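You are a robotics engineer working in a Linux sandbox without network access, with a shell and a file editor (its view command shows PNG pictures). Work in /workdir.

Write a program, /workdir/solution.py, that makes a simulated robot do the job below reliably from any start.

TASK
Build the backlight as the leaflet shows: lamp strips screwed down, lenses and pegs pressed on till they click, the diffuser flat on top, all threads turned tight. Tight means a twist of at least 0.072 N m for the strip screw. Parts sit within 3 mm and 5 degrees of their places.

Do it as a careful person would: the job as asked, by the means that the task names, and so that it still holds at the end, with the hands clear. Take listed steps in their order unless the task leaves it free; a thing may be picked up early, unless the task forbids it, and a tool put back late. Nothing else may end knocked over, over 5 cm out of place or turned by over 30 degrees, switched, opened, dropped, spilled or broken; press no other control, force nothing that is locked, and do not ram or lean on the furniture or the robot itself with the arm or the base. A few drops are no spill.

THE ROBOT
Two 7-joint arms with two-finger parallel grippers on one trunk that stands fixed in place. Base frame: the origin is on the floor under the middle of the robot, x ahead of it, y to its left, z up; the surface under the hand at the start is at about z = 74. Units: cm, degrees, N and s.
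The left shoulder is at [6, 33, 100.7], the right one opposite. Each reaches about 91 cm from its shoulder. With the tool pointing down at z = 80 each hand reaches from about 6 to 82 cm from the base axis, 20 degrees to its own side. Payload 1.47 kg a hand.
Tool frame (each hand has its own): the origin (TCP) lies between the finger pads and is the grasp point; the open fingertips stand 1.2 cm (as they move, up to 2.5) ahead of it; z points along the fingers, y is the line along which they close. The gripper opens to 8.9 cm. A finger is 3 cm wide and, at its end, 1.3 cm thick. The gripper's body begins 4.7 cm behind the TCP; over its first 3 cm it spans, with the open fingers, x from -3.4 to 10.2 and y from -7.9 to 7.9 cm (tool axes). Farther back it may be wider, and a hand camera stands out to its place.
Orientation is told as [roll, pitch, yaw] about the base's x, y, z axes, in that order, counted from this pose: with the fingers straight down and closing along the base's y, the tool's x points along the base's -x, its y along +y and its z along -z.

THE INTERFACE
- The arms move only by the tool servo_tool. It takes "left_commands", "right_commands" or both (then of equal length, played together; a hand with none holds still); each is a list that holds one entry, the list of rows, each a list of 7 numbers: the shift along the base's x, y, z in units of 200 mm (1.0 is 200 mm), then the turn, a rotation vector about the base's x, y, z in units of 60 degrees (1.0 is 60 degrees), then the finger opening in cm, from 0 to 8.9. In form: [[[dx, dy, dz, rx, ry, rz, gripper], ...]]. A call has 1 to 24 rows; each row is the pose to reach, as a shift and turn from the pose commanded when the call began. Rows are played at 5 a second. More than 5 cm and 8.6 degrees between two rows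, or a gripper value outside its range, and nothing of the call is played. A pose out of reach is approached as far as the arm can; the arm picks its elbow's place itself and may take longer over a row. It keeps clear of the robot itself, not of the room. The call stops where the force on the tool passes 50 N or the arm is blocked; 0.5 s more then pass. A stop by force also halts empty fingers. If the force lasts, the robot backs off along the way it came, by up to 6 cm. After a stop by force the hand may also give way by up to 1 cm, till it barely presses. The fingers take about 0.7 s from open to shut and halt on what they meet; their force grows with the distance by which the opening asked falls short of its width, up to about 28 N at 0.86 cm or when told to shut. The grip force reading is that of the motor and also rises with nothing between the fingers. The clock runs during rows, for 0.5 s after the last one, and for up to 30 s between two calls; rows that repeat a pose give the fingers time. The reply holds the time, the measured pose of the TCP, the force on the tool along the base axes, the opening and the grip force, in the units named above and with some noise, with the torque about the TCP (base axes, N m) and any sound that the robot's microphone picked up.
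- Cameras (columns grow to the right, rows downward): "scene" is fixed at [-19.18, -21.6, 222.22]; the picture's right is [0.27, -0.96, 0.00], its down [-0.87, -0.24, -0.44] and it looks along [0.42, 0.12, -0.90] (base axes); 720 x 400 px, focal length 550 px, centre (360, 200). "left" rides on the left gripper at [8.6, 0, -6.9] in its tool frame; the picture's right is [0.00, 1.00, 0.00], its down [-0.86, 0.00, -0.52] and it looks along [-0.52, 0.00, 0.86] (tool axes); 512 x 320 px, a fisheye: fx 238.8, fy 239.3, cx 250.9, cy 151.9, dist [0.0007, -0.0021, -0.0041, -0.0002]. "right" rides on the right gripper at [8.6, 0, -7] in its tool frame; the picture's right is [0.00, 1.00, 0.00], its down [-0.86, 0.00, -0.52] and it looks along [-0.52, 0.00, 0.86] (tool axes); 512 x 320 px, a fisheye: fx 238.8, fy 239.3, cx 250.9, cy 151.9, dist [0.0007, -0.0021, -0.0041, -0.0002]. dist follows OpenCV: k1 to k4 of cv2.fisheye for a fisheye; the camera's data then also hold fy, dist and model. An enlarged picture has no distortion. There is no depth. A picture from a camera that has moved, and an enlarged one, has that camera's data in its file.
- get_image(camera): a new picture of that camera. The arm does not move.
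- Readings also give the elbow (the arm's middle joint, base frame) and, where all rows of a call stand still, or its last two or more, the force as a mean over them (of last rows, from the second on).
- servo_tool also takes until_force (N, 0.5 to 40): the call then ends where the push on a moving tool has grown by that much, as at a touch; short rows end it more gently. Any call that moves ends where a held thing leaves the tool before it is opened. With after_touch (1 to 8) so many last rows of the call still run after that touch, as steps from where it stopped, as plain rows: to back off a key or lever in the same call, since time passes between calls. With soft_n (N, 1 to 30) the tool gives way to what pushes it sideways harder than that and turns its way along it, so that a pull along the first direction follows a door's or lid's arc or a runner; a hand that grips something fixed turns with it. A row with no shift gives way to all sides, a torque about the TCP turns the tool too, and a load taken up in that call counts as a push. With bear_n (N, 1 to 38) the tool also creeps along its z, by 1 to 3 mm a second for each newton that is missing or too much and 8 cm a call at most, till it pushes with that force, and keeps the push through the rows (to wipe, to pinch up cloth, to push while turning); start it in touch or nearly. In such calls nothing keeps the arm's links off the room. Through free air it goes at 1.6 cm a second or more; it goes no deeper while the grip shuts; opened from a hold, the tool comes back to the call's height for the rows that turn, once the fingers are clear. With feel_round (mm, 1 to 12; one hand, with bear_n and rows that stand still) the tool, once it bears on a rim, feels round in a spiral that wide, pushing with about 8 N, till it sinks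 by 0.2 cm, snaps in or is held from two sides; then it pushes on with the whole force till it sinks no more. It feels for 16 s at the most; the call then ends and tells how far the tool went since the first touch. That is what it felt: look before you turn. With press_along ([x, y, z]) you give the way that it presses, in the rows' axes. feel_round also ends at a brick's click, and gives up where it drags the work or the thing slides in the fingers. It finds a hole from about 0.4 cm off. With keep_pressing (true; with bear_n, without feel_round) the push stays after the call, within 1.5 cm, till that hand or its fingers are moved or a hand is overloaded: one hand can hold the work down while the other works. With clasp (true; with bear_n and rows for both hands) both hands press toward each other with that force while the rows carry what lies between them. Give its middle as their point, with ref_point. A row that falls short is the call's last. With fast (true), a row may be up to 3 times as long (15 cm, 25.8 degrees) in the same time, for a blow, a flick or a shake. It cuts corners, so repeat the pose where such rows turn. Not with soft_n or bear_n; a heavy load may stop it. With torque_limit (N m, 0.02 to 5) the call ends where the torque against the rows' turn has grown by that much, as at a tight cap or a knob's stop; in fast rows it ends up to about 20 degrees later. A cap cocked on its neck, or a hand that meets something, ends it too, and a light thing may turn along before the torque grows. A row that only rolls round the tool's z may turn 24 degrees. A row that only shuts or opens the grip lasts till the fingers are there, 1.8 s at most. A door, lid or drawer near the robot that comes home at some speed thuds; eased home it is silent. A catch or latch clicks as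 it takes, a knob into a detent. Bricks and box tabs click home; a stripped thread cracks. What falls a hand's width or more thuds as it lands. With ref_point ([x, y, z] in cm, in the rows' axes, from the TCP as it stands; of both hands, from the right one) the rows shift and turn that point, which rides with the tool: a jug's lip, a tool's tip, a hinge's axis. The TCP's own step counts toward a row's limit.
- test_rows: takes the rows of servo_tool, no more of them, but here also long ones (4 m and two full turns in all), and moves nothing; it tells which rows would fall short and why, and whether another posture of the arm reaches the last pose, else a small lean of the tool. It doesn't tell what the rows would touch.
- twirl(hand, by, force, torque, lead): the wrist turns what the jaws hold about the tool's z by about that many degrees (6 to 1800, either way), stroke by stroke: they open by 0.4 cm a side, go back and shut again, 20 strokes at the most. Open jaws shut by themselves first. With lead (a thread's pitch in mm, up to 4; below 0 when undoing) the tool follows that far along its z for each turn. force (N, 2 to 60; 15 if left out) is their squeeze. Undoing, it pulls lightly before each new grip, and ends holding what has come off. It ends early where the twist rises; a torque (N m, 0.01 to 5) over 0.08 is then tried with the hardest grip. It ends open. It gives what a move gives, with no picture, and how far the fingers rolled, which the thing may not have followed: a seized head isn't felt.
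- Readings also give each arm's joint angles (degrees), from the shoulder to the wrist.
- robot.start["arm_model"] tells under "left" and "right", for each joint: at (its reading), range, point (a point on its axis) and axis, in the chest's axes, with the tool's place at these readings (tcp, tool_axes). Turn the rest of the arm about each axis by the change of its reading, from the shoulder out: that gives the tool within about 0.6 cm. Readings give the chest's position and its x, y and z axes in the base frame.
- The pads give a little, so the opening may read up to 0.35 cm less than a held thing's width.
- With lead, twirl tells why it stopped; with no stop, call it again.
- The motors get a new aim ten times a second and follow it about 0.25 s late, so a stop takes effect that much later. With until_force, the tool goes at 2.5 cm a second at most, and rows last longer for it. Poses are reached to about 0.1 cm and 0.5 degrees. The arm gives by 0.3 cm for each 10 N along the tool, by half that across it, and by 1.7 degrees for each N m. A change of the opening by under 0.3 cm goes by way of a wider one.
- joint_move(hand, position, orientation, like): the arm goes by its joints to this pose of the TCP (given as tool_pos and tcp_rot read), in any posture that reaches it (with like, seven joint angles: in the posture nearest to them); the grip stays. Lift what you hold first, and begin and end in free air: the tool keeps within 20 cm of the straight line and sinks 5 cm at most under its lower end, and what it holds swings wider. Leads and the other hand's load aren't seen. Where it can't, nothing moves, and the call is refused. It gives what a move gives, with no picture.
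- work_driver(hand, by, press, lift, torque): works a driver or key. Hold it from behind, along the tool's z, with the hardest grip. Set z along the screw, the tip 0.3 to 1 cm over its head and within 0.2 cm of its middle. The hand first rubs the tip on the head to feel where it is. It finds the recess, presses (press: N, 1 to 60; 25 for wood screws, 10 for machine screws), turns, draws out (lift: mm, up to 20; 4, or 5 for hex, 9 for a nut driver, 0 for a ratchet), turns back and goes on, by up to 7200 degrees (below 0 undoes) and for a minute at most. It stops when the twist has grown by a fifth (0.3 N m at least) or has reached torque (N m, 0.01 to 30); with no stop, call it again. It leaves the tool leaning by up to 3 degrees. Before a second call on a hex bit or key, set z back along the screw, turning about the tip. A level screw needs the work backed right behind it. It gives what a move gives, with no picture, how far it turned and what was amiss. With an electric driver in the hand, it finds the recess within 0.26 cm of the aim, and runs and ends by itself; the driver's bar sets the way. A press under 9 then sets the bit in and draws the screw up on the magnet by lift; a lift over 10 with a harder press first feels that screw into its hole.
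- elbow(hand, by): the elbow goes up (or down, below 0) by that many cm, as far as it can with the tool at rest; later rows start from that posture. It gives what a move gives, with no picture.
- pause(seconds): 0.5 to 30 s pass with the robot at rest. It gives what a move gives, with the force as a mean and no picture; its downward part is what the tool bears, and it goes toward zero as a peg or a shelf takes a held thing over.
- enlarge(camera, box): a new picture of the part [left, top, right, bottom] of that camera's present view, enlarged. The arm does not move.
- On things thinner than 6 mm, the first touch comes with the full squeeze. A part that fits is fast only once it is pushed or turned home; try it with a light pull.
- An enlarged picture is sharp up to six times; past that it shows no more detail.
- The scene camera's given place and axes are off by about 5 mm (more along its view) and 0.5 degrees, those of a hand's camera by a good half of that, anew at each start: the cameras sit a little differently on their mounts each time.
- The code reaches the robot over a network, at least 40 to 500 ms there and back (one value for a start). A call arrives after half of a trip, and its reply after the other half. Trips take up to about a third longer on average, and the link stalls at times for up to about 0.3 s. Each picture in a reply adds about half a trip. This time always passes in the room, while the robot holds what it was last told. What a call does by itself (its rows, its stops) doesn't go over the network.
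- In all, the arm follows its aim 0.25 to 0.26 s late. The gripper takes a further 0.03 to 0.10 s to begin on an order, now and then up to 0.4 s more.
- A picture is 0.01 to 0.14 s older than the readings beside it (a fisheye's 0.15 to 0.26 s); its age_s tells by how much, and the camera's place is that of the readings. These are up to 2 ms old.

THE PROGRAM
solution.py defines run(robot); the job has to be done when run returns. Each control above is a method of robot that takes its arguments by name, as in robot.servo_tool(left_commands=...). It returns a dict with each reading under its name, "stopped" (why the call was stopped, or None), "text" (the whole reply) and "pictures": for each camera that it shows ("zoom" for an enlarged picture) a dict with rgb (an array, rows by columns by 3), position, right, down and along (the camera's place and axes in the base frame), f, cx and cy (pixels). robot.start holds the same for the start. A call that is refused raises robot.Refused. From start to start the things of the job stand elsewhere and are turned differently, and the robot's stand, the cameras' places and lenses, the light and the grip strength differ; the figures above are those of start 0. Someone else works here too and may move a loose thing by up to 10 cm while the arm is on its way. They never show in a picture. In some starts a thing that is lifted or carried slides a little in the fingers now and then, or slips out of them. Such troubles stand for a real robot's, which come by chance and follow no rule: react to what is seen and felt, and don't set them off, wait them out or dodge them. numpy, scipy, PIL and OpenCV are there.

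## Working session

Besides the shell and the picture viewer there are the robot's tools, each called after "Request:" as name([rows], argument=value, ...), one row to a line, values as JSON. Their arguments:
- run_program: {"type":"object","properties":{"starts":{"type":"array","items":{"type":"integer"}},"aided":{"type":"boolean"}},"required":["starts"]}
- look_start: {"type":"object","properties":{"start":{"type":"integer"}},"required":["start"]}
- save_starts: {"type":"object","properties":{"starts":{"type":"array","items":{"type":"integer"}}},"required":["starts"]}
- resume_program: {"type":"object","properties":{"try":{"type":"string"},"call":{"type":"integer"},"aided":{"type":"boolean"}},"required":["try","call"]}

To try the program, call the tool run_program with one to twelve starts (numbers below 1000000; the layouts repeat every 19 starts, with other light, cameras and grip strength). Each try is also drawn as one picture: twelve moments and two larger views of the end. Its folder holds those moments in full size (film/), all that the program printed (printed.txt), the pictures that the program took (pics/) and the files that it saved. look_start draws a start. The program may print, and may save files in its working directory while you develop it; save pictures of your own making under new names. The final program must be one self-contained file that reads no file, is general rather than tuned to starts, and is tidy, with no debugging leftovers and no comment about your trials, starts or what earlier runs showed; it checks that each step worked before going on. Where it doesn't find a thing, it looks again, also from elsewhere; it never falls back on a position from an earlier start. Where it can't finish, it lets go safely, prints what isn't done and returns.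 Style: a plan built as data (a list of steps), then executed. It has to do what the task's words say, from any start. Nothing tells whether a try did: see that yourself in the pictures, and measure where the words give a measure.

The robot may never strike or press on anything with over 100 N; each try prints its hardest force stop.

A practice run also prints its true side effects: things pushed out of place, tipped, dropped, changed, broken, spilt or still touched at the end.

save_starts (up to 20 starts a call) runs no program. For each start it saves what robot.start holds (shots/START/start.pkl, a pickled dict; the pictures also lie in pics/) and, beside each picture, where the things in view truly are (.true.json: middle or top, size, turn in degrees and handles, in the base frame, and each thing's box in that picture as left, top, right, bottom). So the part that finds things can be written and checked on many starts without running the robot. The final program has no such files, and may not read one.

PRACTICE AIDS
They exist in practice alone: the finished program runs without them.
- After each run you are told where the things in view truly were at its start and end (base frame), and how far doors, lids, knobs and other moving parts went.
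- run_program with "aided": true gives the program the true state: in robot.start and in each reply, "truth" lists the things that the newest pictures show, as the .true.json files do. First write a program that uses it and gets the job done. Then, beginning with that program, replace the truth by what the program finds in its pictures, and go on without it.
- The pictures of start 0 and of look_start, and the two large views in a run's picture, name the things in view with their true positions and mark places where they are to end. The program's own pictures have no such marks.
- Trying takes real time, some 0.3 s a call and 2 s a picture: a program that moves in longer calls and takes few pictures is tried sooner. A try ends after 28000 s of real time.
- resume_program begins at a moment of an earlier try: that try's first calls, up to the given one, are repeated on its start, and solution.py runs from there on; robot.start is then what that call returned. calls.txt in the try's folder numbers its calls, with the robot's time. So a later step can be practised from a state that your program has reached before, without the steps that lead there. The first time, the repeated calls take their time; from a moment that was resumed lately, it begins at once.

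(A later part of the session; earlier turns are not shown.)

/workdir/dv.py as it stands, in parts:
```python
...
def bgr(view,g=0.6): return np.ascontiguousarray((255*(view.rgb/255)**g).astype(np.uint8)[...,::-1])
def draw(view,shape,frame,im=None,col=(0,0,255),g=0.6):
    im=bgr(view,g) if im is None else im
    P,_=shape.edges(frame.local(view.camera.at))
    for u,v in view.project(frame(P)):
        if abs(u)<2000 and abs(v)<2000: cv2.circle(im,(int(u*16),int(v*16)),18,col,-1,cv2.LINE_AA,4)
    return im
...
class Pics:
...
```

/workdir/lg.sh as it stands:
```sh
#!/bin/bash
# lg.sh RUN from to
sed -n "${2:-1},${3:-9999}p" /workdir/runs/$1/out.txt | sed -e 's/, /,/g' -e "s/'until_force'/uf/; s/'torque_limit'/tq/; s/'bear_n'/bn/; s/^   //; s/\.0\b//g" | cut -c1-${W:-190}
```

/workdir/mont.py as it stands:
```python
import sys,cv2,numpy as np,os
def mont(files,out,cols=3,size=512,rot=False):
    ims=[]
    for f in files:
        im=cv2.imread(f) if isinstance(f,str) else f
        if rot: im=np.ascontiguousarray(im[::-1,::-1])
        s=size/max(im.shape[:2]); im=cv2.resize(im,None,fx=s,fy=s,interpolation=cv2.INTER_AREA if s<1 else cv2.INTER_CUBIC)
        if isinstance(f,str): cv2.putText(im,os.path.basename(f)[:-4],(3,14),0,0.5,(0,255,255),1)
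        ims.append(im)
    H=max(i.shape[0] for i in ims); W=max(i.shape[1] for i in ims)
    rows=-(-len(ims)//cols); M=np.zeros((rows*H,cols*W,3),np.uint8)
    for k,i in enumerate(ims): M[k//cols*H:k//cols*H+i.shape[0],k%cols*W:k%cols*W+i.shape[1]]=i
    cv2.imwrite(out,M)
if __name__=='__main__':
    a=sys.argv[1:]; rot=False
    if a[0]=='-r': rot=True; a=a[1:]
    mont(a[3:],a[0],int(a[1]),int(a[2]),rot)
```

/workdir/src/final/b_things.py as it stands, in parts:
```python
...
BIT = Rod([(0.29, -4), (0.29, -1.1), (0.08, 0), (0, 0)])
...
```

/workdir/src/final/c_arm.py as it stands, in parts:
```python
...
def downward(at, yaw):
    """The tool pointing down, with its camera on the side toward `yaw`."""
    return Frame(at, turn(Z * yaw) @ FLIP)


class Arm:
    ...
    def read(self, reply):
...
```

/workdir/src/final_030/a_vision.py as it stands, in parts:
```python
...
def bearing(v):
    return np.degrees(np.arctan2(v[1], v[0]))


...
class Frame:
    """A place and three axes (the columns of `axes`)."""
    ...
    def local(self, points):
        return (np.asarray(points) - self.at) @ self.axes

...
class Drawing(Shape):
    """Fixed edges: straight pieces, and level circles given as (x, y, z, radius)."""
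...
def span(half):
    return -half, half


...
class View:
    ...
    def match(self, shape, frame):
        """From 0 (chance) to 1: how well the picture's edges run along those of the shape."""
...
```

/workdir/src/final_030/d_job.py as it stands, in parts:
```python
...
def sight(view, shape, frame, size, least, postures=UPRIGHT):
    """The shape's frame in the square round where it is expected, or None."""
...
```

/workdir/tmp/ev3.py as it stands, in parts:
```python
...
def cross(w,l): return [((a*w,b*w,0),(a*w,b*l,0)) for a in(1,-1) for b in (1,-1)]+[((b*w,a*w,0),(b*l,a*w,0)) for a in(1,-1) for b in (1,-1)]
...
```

```bash
cd /workdir && W=230 ./lg.sh 031_start6 | grep -av "scan\|settled\|seen\|true" | tail -n +66 | head -40; for s in 15 18; do echo "=== $s"; W=200 ./lg.sh 031_start$s | grep -av "scan\|settled\|seen\|true\|uf: 4" | sed -n '/== exp/,$p' | head -62; done
```

```text
> l {uf: 2} [47.29,-7.51,77.65,0.3,0.1,-44.3] F [0.8,1,0.8] w 1.81 STOP
identify lens [31] [0.73] [46.95,-7.29,75.24] y0 t0 TRUE [47.2,-7.4] [74.9,75.8] 113 0
grasp right fit yaw -40 lean 0 at [0,0,2.42] play 0.8 cost 0 crowd 0 refused 0
sight lens [32] [0.82] [47.1,-7.39,75.24] y0 t0 d [0.15,-0.11,0] TRUE [47.2,-7.4] [74.9,75.8] 113 0
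   fits [(0,0.74),(2,0.75),(180,0.57)]
hover lens [31,32] [0.63,0.81] [47.09,-7.4,75.24] y0 t0 d [0.14,-0.12,0] TRUE [47.2,-7.4] [74.9,75.8] 113 0
> r {uf: 4} [47.03,-7.4,79.15,0.2,0.1,-40] F [-0.1,0.3,0] w 2.57 
> r {uf: 3} [47.11,-7.47,77.72,0.2,0.1,-40] F [0,0.3,0.2] w 2.57 
grasp 1.81 1.76 [-0.04,-0,2.37]
> r {uf: 4.5} [47.02,-7.45,80.68,-0.2,-0.1,-40] F [-0.9,-0.5,-0.2] w 1.81 
> r {uf: 3} [47.24,-7.49,78.97,0.1,0.2,31.4] F [0.3,-0.1,1.2] w 1.81 
> r {uf: 2} [47.34,-7.39,77.62,0.1,0.2,31.5] F [0.9,0.2,0.4] w 1.81 STOP
X righted [([47.4,-7.4,75.3],-178,0,74.9)]
-- done; call 135 t 262.9 rt 293
== exp ()
identify lens [34] [0.71] [47.16,-7.31,75.52] y0 t0 TRUE [47.4,-7.4] [74.9,75.8] -178 0
grasp right fit yaw 50 lean 0 at [0,0,2.51] play 0.8 cost 0 crowd 0 refused 0
sight lens [35] [0.75] [47.43,-7.24,75.52] y0 t0 d [0.27,0.08,0] TRUE [47.4,-7.4] [74.9,75.8] -178 0
   fits [(0,0.69),(7,0.75),(180,0.55)]
hover lens [34,35] [0.83,0.67] [47.29,-7.36,75.24] y0 t0 d [0.12,-0.05,-0.28] TRUE [47.4,-7.4] [74.9,75.8] -178 0
> r {uf: 4} [47.24,-7.4,79.2,0.3,-0.1,50.2] F [-0.3,0.4,0] w 2.56 
> r {uf: 3} [47.32,-7.27,77.87,-0.4,0.1,49.7] F [-0.7,1.2,-0.9] w 2.56 
grasp 1.82 1.76 [0.04,0,2.52]
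> r {uf: 4.5} [47.22,-7.44,80.77,0.3,-0.2,50.2] F [0.1,0.2,0.2] w 1.82 
sight lens [36] NONE
X MISHAP it has slid in the fingers
-- done; call 152 t 296.1 rt 327
== exp ()
X MISHAP the right arm fell short
-- done; call 153 t 300.7 rt 331
> r {uf: 5} [47.21,-22.63,90.33,104.7,-0.3,233.4] F [0.3,0,-0.1] w 1.82 
> l {uf: 5} [47.51,1.65,93.06,-0.7,75.5,89.5] F [1,0.6,0.8] w 2.58 
=== 15
== exp ()
identify screw [39] [0.94] [57.92,14.34,74.88] y0 t0 TRUE [57.9,14.3] [74,75.1] -166 0
grasp left fit yaw -90 lean 0 at [-1.2,0,2.28] play 0.8 cost 0.41 crowd 0.04 refused 0
sight screw [40] [0.71] [57.88,14.31,74.88] y0 t0 d [-0.03,-0.03,0] TRUE [57.9,14.3] [74,75.1] -166 0
   fits [(0,0.75),(2,0.8),(180,0.5)]
hover screw [39,40] [0.91,0.71] [57.89,14.34,74.85] y0 t0 d [-0.03,0,-0.04] TRUE [57.9,14.3] [74,75.1] -166 0
> l {uf: 3} [57.84,13.11,77.17,-0.1,0,-90] F [-0.2,-0.5,0.4] w 1.62 
grasp 0.88 0.88 [-1.23,-0,2.32]
> l {uf: 3} [41.44,0.7,78.91,-0,-54.7,89.1] F [-0.3,0.6,0.7] w 0.88 
> l {uf: 2} [41.4,0.7,77.84,-0,-54.7,89.1] F [1.4,0.2,0.1] w 0.88 STOP
X toppled [([41.4,2.2,75.3],3,69,74.5)]
-- done; call 98 t 181.7 rt 218
== start a screw by hand (4.5,)
identify screw [42] [0.52] [41.43,1.89,75.73] y0 t0 TRUE [41.4,2.2] [74.5,76] 3 69
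identify screw [47] [-1.44] [68.7,32.41,75.28] y0 t0
identify screw [48] [-1.32] [43.63,11.19,75.76] y0 t0
identify screw [69] [0.95] [61.08,-7.12,74.85] y0 t0 TRUE [61.1,-7.2] [74,75.1] 86 0
grasp right fit yaw 180 lean 0 at [0,0,2.28] play 0.8 cost 0.24 crowd 0 refused 2
sight screw [70] [0.77] [61.1,-7.1,74.85] y0 t0 d [0.01,0.03,0] TRUE [61.1,-7.2] [74,75.1] 86 0
   fits [(0,0.85),(10,0.77),(180,0.52)]
hover screw [69,70] [0.93,0.74] [61.1,-7.11,74.85] y0 t0 d [0.02,0.01,0] TRUE [61.1,-7.2] [74,75.1] 86 0
> r {uf: 3} [61.13,-7.08,77.16,0,-0.1,180] F [-0.6,1.4,0.2] w 1.69 
grasp 0.87 0.88 [0.02,-0,2.31]
sight HOLE [71] [0.88] [45.78,-6.41,75.1] y0 t0 d [-0.03,0.17,0]
sight screw [72] [0.66] [45.68,-6.45,79.1] y-11.3 t0 d [-0.11,0.12,0] TRUE [45.7,-6.6] [78.1,79.2] 75 1
held screw [72] [0.66] [45.68,-6.45,79.1] y-11.3 t0 d [-0.11,0.12,0] TRUE [45.7,-6.6] [78.1,79.2] 75 1
> r {uf: 3} [45.95,-6.52,78.45,0,0.4,168.2] F [0.1,1,0.3] w 0.87 
> r {uf: 3} [45.96,-6.55,78.25,0.3,0,168.6] F [-0.5,0,0.7] w 0.87 STOP
touch [0.05,-0.01,0.66]
> r {bn: 4} [45.7,-6.56,77.98,-0.1,0.1,35] F [-0.8,-3,5.1] w 0.87 
> r {bn: 4} [45.72,-6.08,77.95,0.6,-0.3,-111.2] F [-4.6,0.4,4.4] w 0.87 
pull -4.3 [45.78,-6.2,77.97]
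-- done; call 159 t 307.6 rt 400
> r {uf: 5} [45.88,-6.13,84.92,0.8,-0.3,-111.2] F [-0.3,-0.6,-0.1] w 1.67 
=== 18
== exp ()
identify screw [43] [0.96] [61.11,-0.49,74.86] y0 t0 TRUE [61.2,-0.5] [74,75.1] -42 0
grasp left fit yaw -150 lean 0 at [-1.2,-0,2.28] play 0.8 cost 0.46 crowd 0 refused 0
sight screw [44] [0.78] [61.13,-0.51,74.86] y0 t0 d [0.02,-0.02,0] TRUE [61.2,-0.5] [74,75.1] -42 0
   fits [(0,0.88),(3,0.88),(180,0.58)]
hover screw [43,44] [0.93,0.81] [61.13,-0.49,74.86] y0 t0 d [0.02,0,0] TRUE [61.2,-0.5] [74,75.1] -42 0
> l {uf: 3} [60.09,-1.13,77.2,0,-0.2,-150.3] F [1,0.8,0.1] w 1.66 
grasp 0.88 0.88 [-1.23,0,2.34]
> l {uf: 3} [42.28,1.35,78.97,-0,-55.4,90.2] F [0.4,-0.6,-0.3] w 0.88 
> l {uf: 2} [42.27,1.28,77.86,-0,-55.4,90.2] F [0.1,-0.1,0.7] w 0.88 STOP
X toppled [([42.3,2.8,75.3],-170,69,74.5)]
-- done; call 116 t 246.7 rt 270
== start a screw by hand (4.5,)
identify screw [46] [0.54] [42.3,2.43,75.74] y0 t0 TRUE [42.3,2.8] [74.5,76] -170 69
identify screw [51] [0.54] [63.4,8.22,74.89] y0 t0 TRUE [63.7,8.3] [73.6,75.1] 142 69
identify screw [84] [0.57] [63.39,8.2,74.89] y0 t0 TRUE [63.7,8.3] [73.6,75.1] 142 69
grasp left fit yaw 10 lean 0 at [1.2,0,2.28] play 0.8 cost 0.48 crowd 0.11 refused 0
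sight screw [85] [0.39] [63.71,8.29,74.89] y0 t0 d [0.32,0.1,0] TRUE [63.7,8.3] [73.6,75.1] 142 69
   fits [(0,0.44),(23,0.47),(180,0.4)]
hover screw [84,85] [0.5,0.38] [63.39,8.23,74.31] y0 t0 d [0,0.03,-0.59] TRUE [63.7,8.3] [73.6,75.1] 142 69
> l {uf: 3} [62.22,8.07,76.64,-0.2,-0.1,10.2] F [0.1,0.4,-0.6] w 1.64 
grasp 0.95 0.88 [1.18,0,2.34]
sight HOLE [86] [0.89] [46.79,-6.04,75.11] y0 t0 d [-0.01,-0.09,0]
sight screw [87] [0.37] [46.93,-5.95,79.14] y80.9 t0 d [0.07,0.03,0] TRUE [46.9,-5.6] [78.5,79.9] -137 69
held screw [87] [0.37] [46.93,-5.95,79.14] y80.9 t0 d [0.07,0.03,0] TRUE [46.9,-5.6] [78.5,79.9] -137 69
> l {uf: 3} [46.74,-7.24,78.51,-0.2,-0.2,91.5] F [0.1,0.2,0.3] w 0.95 
> l {uf: 3} [46.71,-7.23,77.69,-0.2,-0.2,91.5] F [0.2,-0.7,1] w 0.95 STOP
touch [-0.03,0.02,0.07]
> l {bn: 4} [45.85,-5.13,77.58,0.2,-0.3,-41.9] F [0.9,0.6,3.6] w 0.93 
> l {bn: 4} [48.08,-6.27,77.6,-0.4,-0.3,-188.9] F [-1,2.7,5.9] w 0.93 
pull 0.2 [48.02,-6.28,77.71]
pull 0.2 [48.02,-6.29,78.01]
pull -0.3 [48.05,-6.24,78.38]
sight HOLE [88] [0.93] [46.76,-6.02,75.11] y0 t0 d [-0.02,0.02,0]
sight screw [89] [0.34] [46.71,-6.14,79.06] y81.2 t0 d [0.02,-0.1,0] TRUE [46.6,-5.7] [78.5,79.9] -149 76
held screw [89] [0.34] [46.71,-6.14,79.06] y81.2 t0 d [0.02,-0.1,0] TRUE [46.6,-5.7] [78.5,79.9] -149 76
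> l {uf: 3} [46.67,-7.13,78.48,0.1,0.2,91.4] F [-0.5,0.1,-0.2] w 0.93 
> l {uf: 3} [46.72,-7.16,77.62,-0.3,-0.2,91.4] F [0.8,-0.4,-0.6] w 0.93 STOP
touch [0.02,-0.03,-0]
> l {bn: 4} [45.98,-5.23,77.61,-0.3,-0.1,-42.1] F [-2,1.6,4.3] w 0.93 
> l {bn: 4} [47.98,-6.3,77.6,-0.3,-0.2,-188.6] F [0.4,2.2,5.2] w 0.93 
pull 0.3 [47.86,-6.4,77.73]
pull -1.1 [47.9,-6.34,78.01]
pull -0.2 [47.92,-6.37,78.3]
sight HOLE [90] [0.92] [46.76,-6.06,75.11] y0 t0 d [-0,-0.03,0]
sight screw [91] [0.32] [46.69,-6.04,79.06] y80.9 t0 d [-0.03,-0.05,0] TRUE [46.6,-5.6] [78.5,80] -151 76
held screw [91] [0.32] [46.69,-6.04,79.06] y80.9 t0 d [-0.03,-0.05,0] TRUE [46.6,-5.6] [78.5,80] -151 76
> l {uf: 3} [46.81,-7.15,78.62,0.1,-0.1,91.6] F [-0.5,1.1,0.4] w 0.88 
> l {uf: 3} [46.84,-7.1,77.6,0.1,-0.1,91.6] F [0.7,0.4,1.1] w 0.88 STOP
touch [0.11,0.01,-0.02]
> l {bn: 4} [46.02,-5.27,77.61,-0,0.1,-41.9] F [-2.4,1.7,5.1] w 0.88 
> l {bn: 4} [48.05,-6.29,77.6,0.1,-0.2,-188.4] F [-0.1,1.2,2.2] w 0.88 
pull -1 [48,-6.28,77.7]
pull 0.3 [47.98,-6.29,77.94]
pull 0 [47.99,-6.27,78.35]
sight HOLE [92] [0.9] [46.89,-6.11,75.11] y0 t0 d [0.13,-0.05,0]
sight screw [93] [0.29] [46.57,-6.19,79.04] y80.8 t0 d [-0.09,-0.11,0] TRUE [46.6,-5.6] [78.5,79.9] -149 75
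held screw [93] [0.29] [46.57,-6.19,79.04] y80.8 t0 d [-0.09,-0.11,0] TRUE [46.6,-5.6] [78.5,79.9] -149 75
> l {uf: 3} [46.91,-6.99,78.57,0.2,-0.1,91.5] F [0.5,0.1,-0.5] w 0.88 
> l {uf: 3} [46.92,-7.02,77.66,0.2,-0.1,91.5] F [-0.1,0.6,0.2] w 0.88 STOP
touch [-0.03,0.03,0.04]
> l {bn: 4} [46.13,-5.4,77.6,0.2,0,-41.8] F [-1.4,2.7,5.7] w 0.88 
```

```bash
cd /workdir && grep -a -B3 "   aim" runs/031_start16/out.txt | grep -a "sight" | head -8; grep -a "sight BIT" runs/031_start{10,4}/out.txt | head -12; python3 - <<'E'
from dv import *
ims=[]
for run in '031_start16','031_start10':
    P=Pics(run)
    F=[f for f in P.fits if f[1]=='BIT'][:3]
    for tag,n,ids,at,axes in F:
        v=P[ids[0]]; ims.append(draw(v,BIT,Frame(at,axes)))
mont(ims,'tmp/m.png',3,(500,500))
E
```

```text
runs/031_start10/out.txt:   sight BIT [43] [0.81] [43.92, -24.97, 78.65] y-23.1 t90 d [1.1, 0.35, 0.0]
runs/031_start10/out.txt:   sight BIT [45] [0.78] [41.98, -26.19, 78.83] y-73.8 t90 d [-0.71, -0.77, 0.0]
runs/031_start10/out.txt:   sight BIT [47] [0.89] [43.77, -25.03, 78.89] y7.8 t90 d [0.82, 0.28, 0.0]
runs/031_start10/out.txt:   sight BIT [49] [0.81] [42.03, -25.53, 78.89] y39.5 t90 d [-0.73, -0.23, 0.0]
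runs/031_start10/out.txt:   sight BIT [51] [0.88] [43.72, -24.96, 78.94] y19.3 t90 d [0.9, 0.19, 0.0]
runs/031_start10/out.txt:   sight BIT [53] [0.81] [41.76, -25.48, 78.83] y-50.1 t90 d [-1.0, -0.21, 0.0]
runs/031_start4/out.txt:   sight BIT [47] [0.81] [47.99, -5.35, 78.68] y-141.4 t90 d [1.18, 0.93, 0.0]
runs/031_start4/out.txt:   sight BIT [49] [0.93] [47.64, -5.54, 78.83] y-127.4 t90 d [0.85, 0.59, 0.0]
runs/031_start4/out.txt:   sight BIT [53] [0.9] [47.55, -5.63, 78.93] y148.9 t90 d [0.64, 0.68, 0.0]
runs/031_start4/out.txt:   sight BIT [57] [0.86] [47.64, -5.6, 78.9] y105.7 t90 d [0.79, 0.38, 0.0]
runs/031_start4/out.txt:   sight BIT [59] [0.98] [47.38, -5.81, 78.84] y168.7 t90 d [0.66, 0.49, 0.0]
runs/031_start4/out.txt:   sight BIT [79] [0.82] [48.02, -5.37, 78.69] y-120.1 t90 d [1.12, 1.13, 0.0]Traceback (most recent call last):
  File "<stdin>", line 8, in <module>
  File "/workdir/mont.py", line 7, in mont
    s=size/max(im.shape[:2]); im=cv2.resize(im,None,fx=s,fy=s,interpolation=cv2.INTER_AREA if s<1 else cv2.INTER_CUBIC)
      ~~~~^~~~~~~~~~~~~~~~~~
TypeError: unsupported operand type(s) for /: 'tuple' and 'int'
```

View /workdir/tmp/m.png

```text
The path /workdir/tmp/m.png does not exist. Please provide a valid path.
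```

```bash
cd /workdir && python3 - <<'E'
from dv import *
ims=[]
for run in '031_start16','031_start10':
    P=Pics(run)
    F=[f for f in P.fits if f[1]=='BIT'][:3]
    for tag,n,ids,at,axes in F:
        v=P[ids[0]]; ims.append(draw(v,BIT,Frame(at,axes)))
mont(ims,'tmp/m.png',3,500)
E
```

```text
(no output)
```

View /workdir/tmp/m.png

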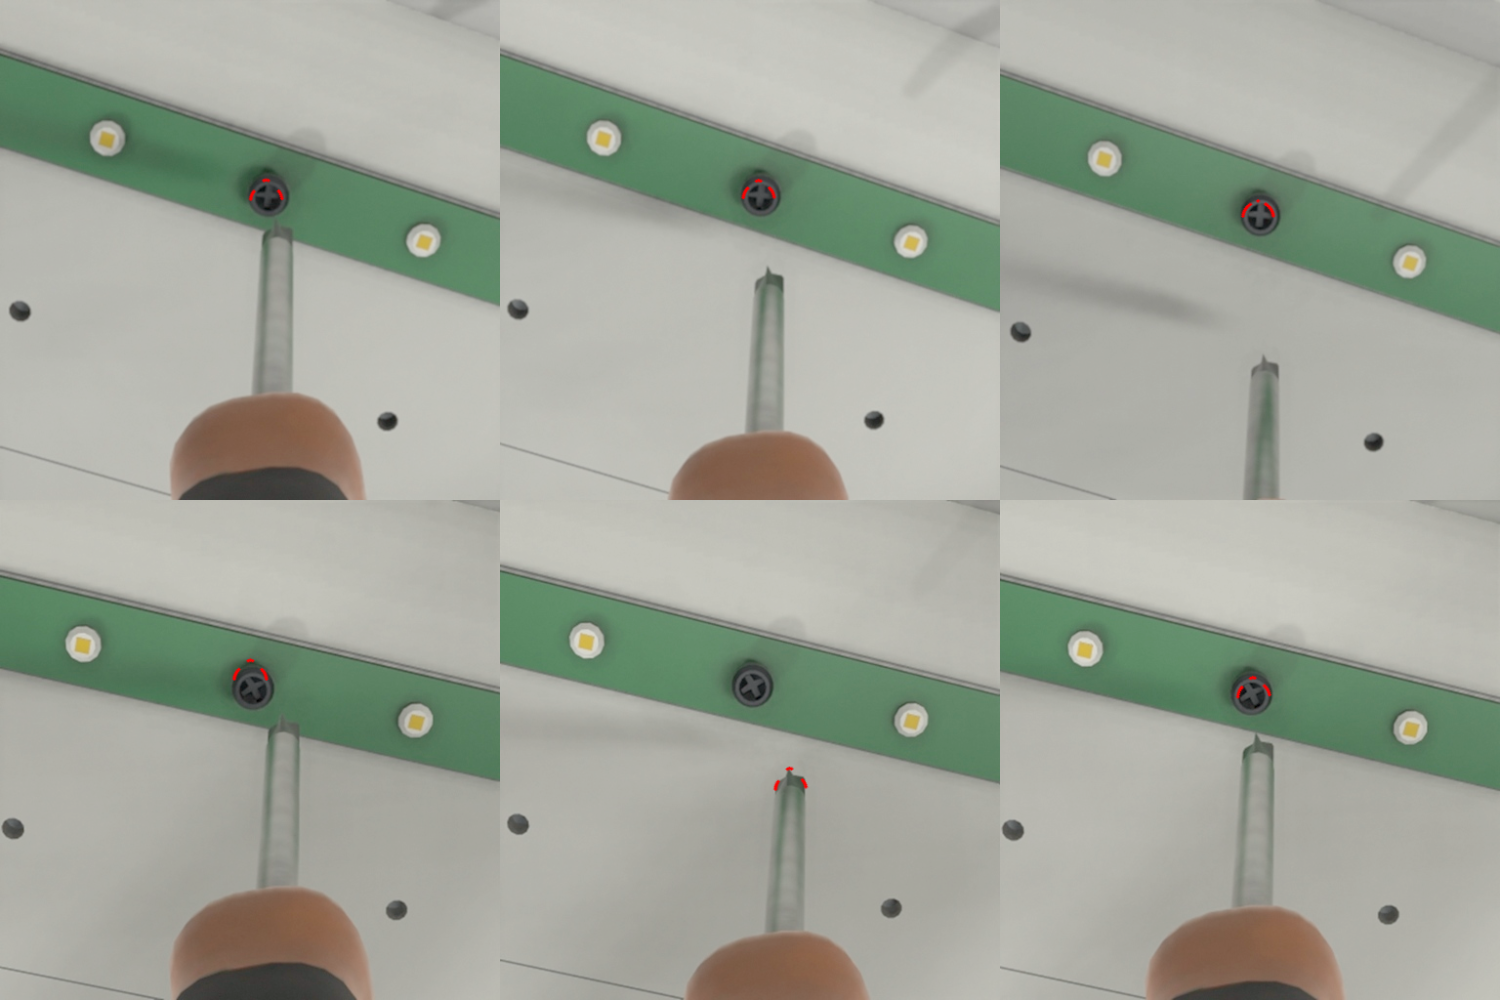

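```bash
cd /workdir && ls runs/031_start1 runs/031_start1/film | head -30; sed -n 54,60p runs/031_start1/calls.txt | cut -c1-400; sed -n 146,156p runs/031_start6/calls.txt | cut -c1-300; python3 - <<'E'
from dv import *
P=Pics('031_start6'); ims=[bgr(P[i]) for i in (30,36)]
for run,ids in (('031_start18',(46,51)),('031_start15',(42,))):
    P=Pics(run); ims+=[bgr(P[i]) for i in ids]
ims.append(cv2.imread(sorted(glob.glob('runs/031_start1/film/*'))[-1]))
mont(ims,'tmp/m.png',3,500)
E
```

```text
runs/031_start1:
calls.txt
film
film.png
fits.pkl
out.txt
pics
pics.pkl
printed.txt
solution.py
states.txt

runs/031_start1/film:
00_0s.png
01_13s.png
02_36s.png
03_50s.png
04_63s.png
05_84s.png
06_98s.png
07_122s.png
08_137s.png
09_154s.png
10_184s.png
11_199s.png
54 110.0 s servo_tool
55 112.0 s servo_tool
56 113.5 s servo_tool
57 115.5 s servo_tool
58 117.7 s servo_tool
59 122.4 s servo_tool
60 124.8 s servo_tool
146 280.9 s servo_tool
147 285.6 s servo_tool
148 287.5 s servo_tool
149 292.2 s servo_tool
150 294.7 s servo_tool
151 296.1 s servo_tool
152 296.3 s enlarge
153 300.7 s servo_tool
154 301.6 s servo_tool
155 303.7 s servo_tool
156 309.1 s servo_tool
```

View /workdir/tmp/m.png

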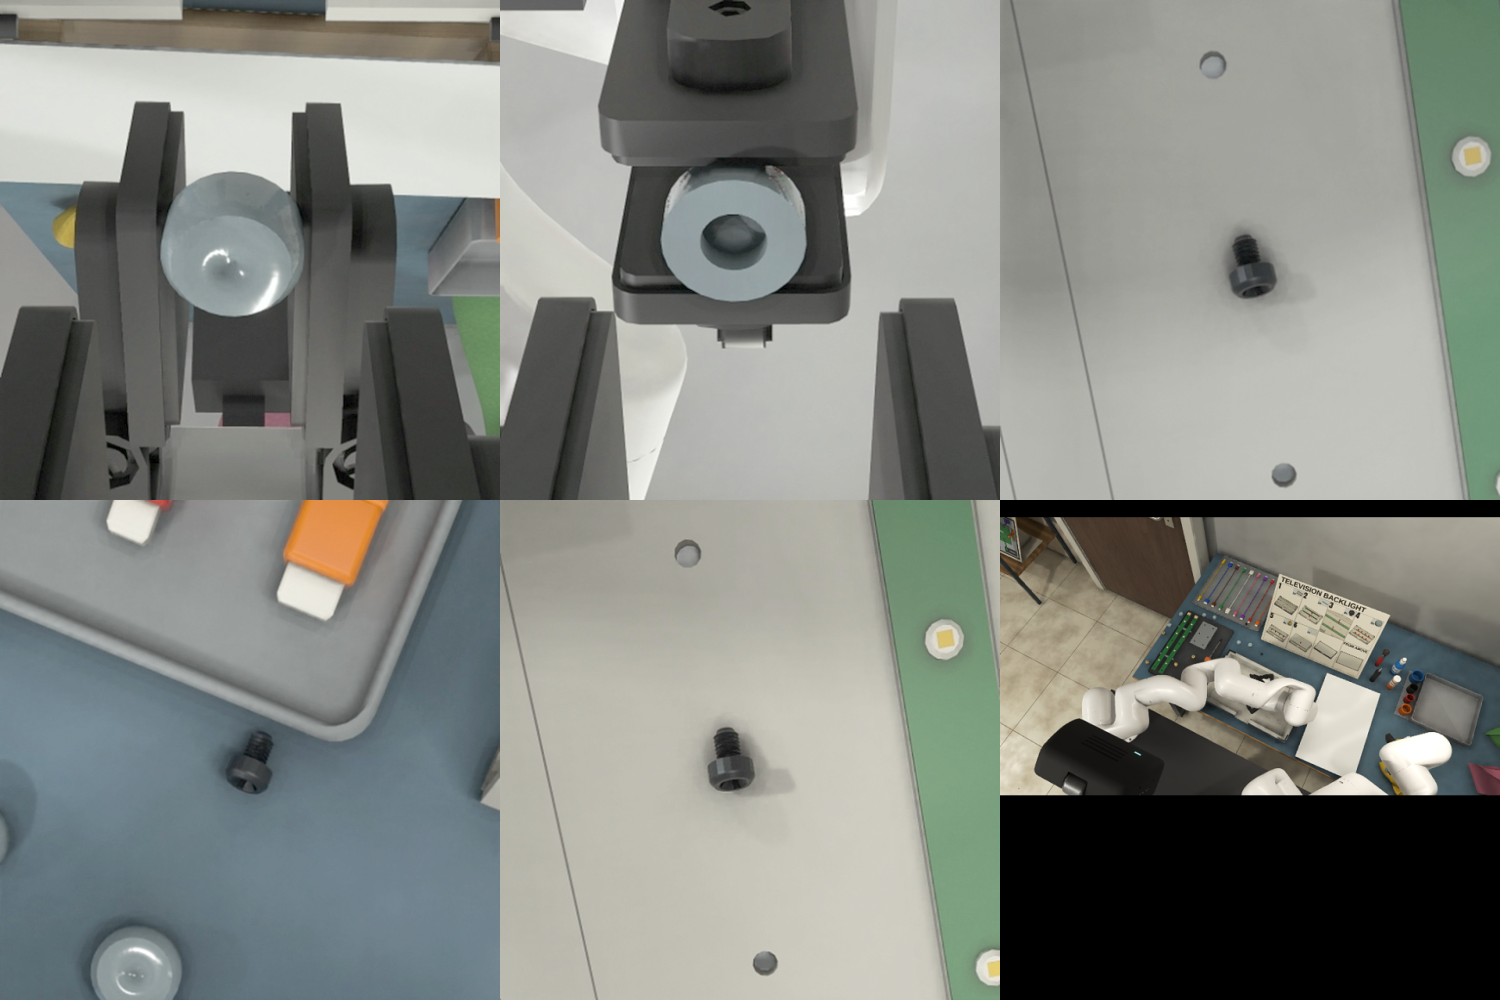

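```bash
cd /workdir && python3 - <<'E'
import glob,re,collections,numpy as np
out=collections.defaultdict(list)
for f in sorted(glob.glob('runs/0[23]*/out.txt')):
    L=open(f,errors='ignore').read().split('\n')
    for i,l in enumerate(L):
        m=re.match(r'\s+grasp ([\d.]+) (1.76|0.88) \[(.*)\]',l)
        if m:
            x,y,z=eval(m[3]); lost='left the tool' in L[i+1] or 'MISHAP' in L[i+1]
            out[m[2]].append((round(z,2),float(m[1]),'LOST '+f[5:17] if lost else ''))
for k,v in out.items():
    v.sort(); print(k,[x for x in v if x[2]],v[-12:])
E
python3 - <<'E'
from dv import *
def bit():
    side=[((0,y,-0.4),(0,y,-4)) for y in span(0.29)]
    end=[((0,y,0),(0,0.3*y,0)) for y in span(0.27)]+[((0,y,-0.4),(0,y,0)) for y in span(0.27)]
    return Drawing(side+end*6,pitch=0.2)
B=bit(); ims=[]
for run in '031_start16','031_start10','031_start4','031_start9':
    P=Pics(run)
    F=[f for f in P.fits if f[1]=='BIT'][:3]
    for tag,n,ids,at,axes in F:
        v=P[ids[0]]
        cam=Frame([8.6,0,-7],np.c_[[0,1,0],[-.86,0,-.52],[-.52,0,.86]])
        tool=downward(v.camera.at,0)
        yaw=bearing(-v.camera.axes[:,1]*[1,1,0]) ; tool=downward([0,0,0],bearing(np.cross(Z,v.camera.axes[:,0])))
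        tool=Frame(v.camera.at-tool.axes@cam.at,tool.axes)
        exp=tool@Frame([0,0,19.5])
        r=sight(v,B,exp,3,0.2)
        print(run,tool.local(r.at).round(2),round(v.match(B,r),2))
        ims.append(draw(v,B,r))
mont(ims,'tmp/m.png',6,300)
E
```

```text
1.76 [(2.41, 0.86, 'LOST 026_start0/o'), (2.42, 0.92, 'LOST 027_start0/o'), (2.57, 1.32, 'LOST 030_start1/o'), (2.6, 1.77, 'LOST 031_start6/o')] [(2.47, 1.8, ''), (2.48, 1.83, ''), (2.49, 1.78, ''), (2.49, 1.8, ''), (2.49, 1.81, ''), (2.49, 1.82, ''), (2.51, 1.8, ''), (2.52, 1.74, ''), (2.52, 1.75, ''), (2.52, 1.82, ''), (2.57, 1.32, 'LOST 030_start1/o'), (2.6, 1.77, 'LOST 031_start6/o')]
0.88 [(2.14, 0.01, 'LOST 028_start15/'), (2.39, 0.0, 'LOST 028_start15/')] [(2.32, 0.88, ''), (2.32, 0.88, ''), (2.32, 0.89, ''), (2.32, 0.92, ''), (2.33, 0.88, ''), (2.34, 0.88, ''), (2.34, 0.95, ''), (2.35, 0.87, ''), (2.35, 0.88, ''), (2.35, 0.88, ''), (2.37, 0.88, ''), (2.39, 0.0, 'LOST 028_start15/')]
031_start16 [1.00e-02 4.40e-01 1.95e+01] 0.7
031_start16 [ 0.07  0.55 19.5 ] 0.79
031_start16 [-0.38  0.44 19.5 ] 0.8
031_start10 [ 0.54  0.78 19.5 ] 0.67
031_start10 [ 0.41  0.75 19.5 ] 0.65
031_start10 [ 0.43  0.56 19.5 ] 0.73
031_start4 [-0.32  0.39 19.5 ] 0.82
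031_start4 [-0.26  0.4  19.5 ] 0.79
031_start4 [-0.68  0.11 19.5 ] 0.77
031_start9 [-0.14 -0.13 19.5 ] 0.72
031_start9 [ 0.12 -0.44 19.5 ] 0.83
031_start9 [ 0.17 -0.43 19.5 ] 0.83
```

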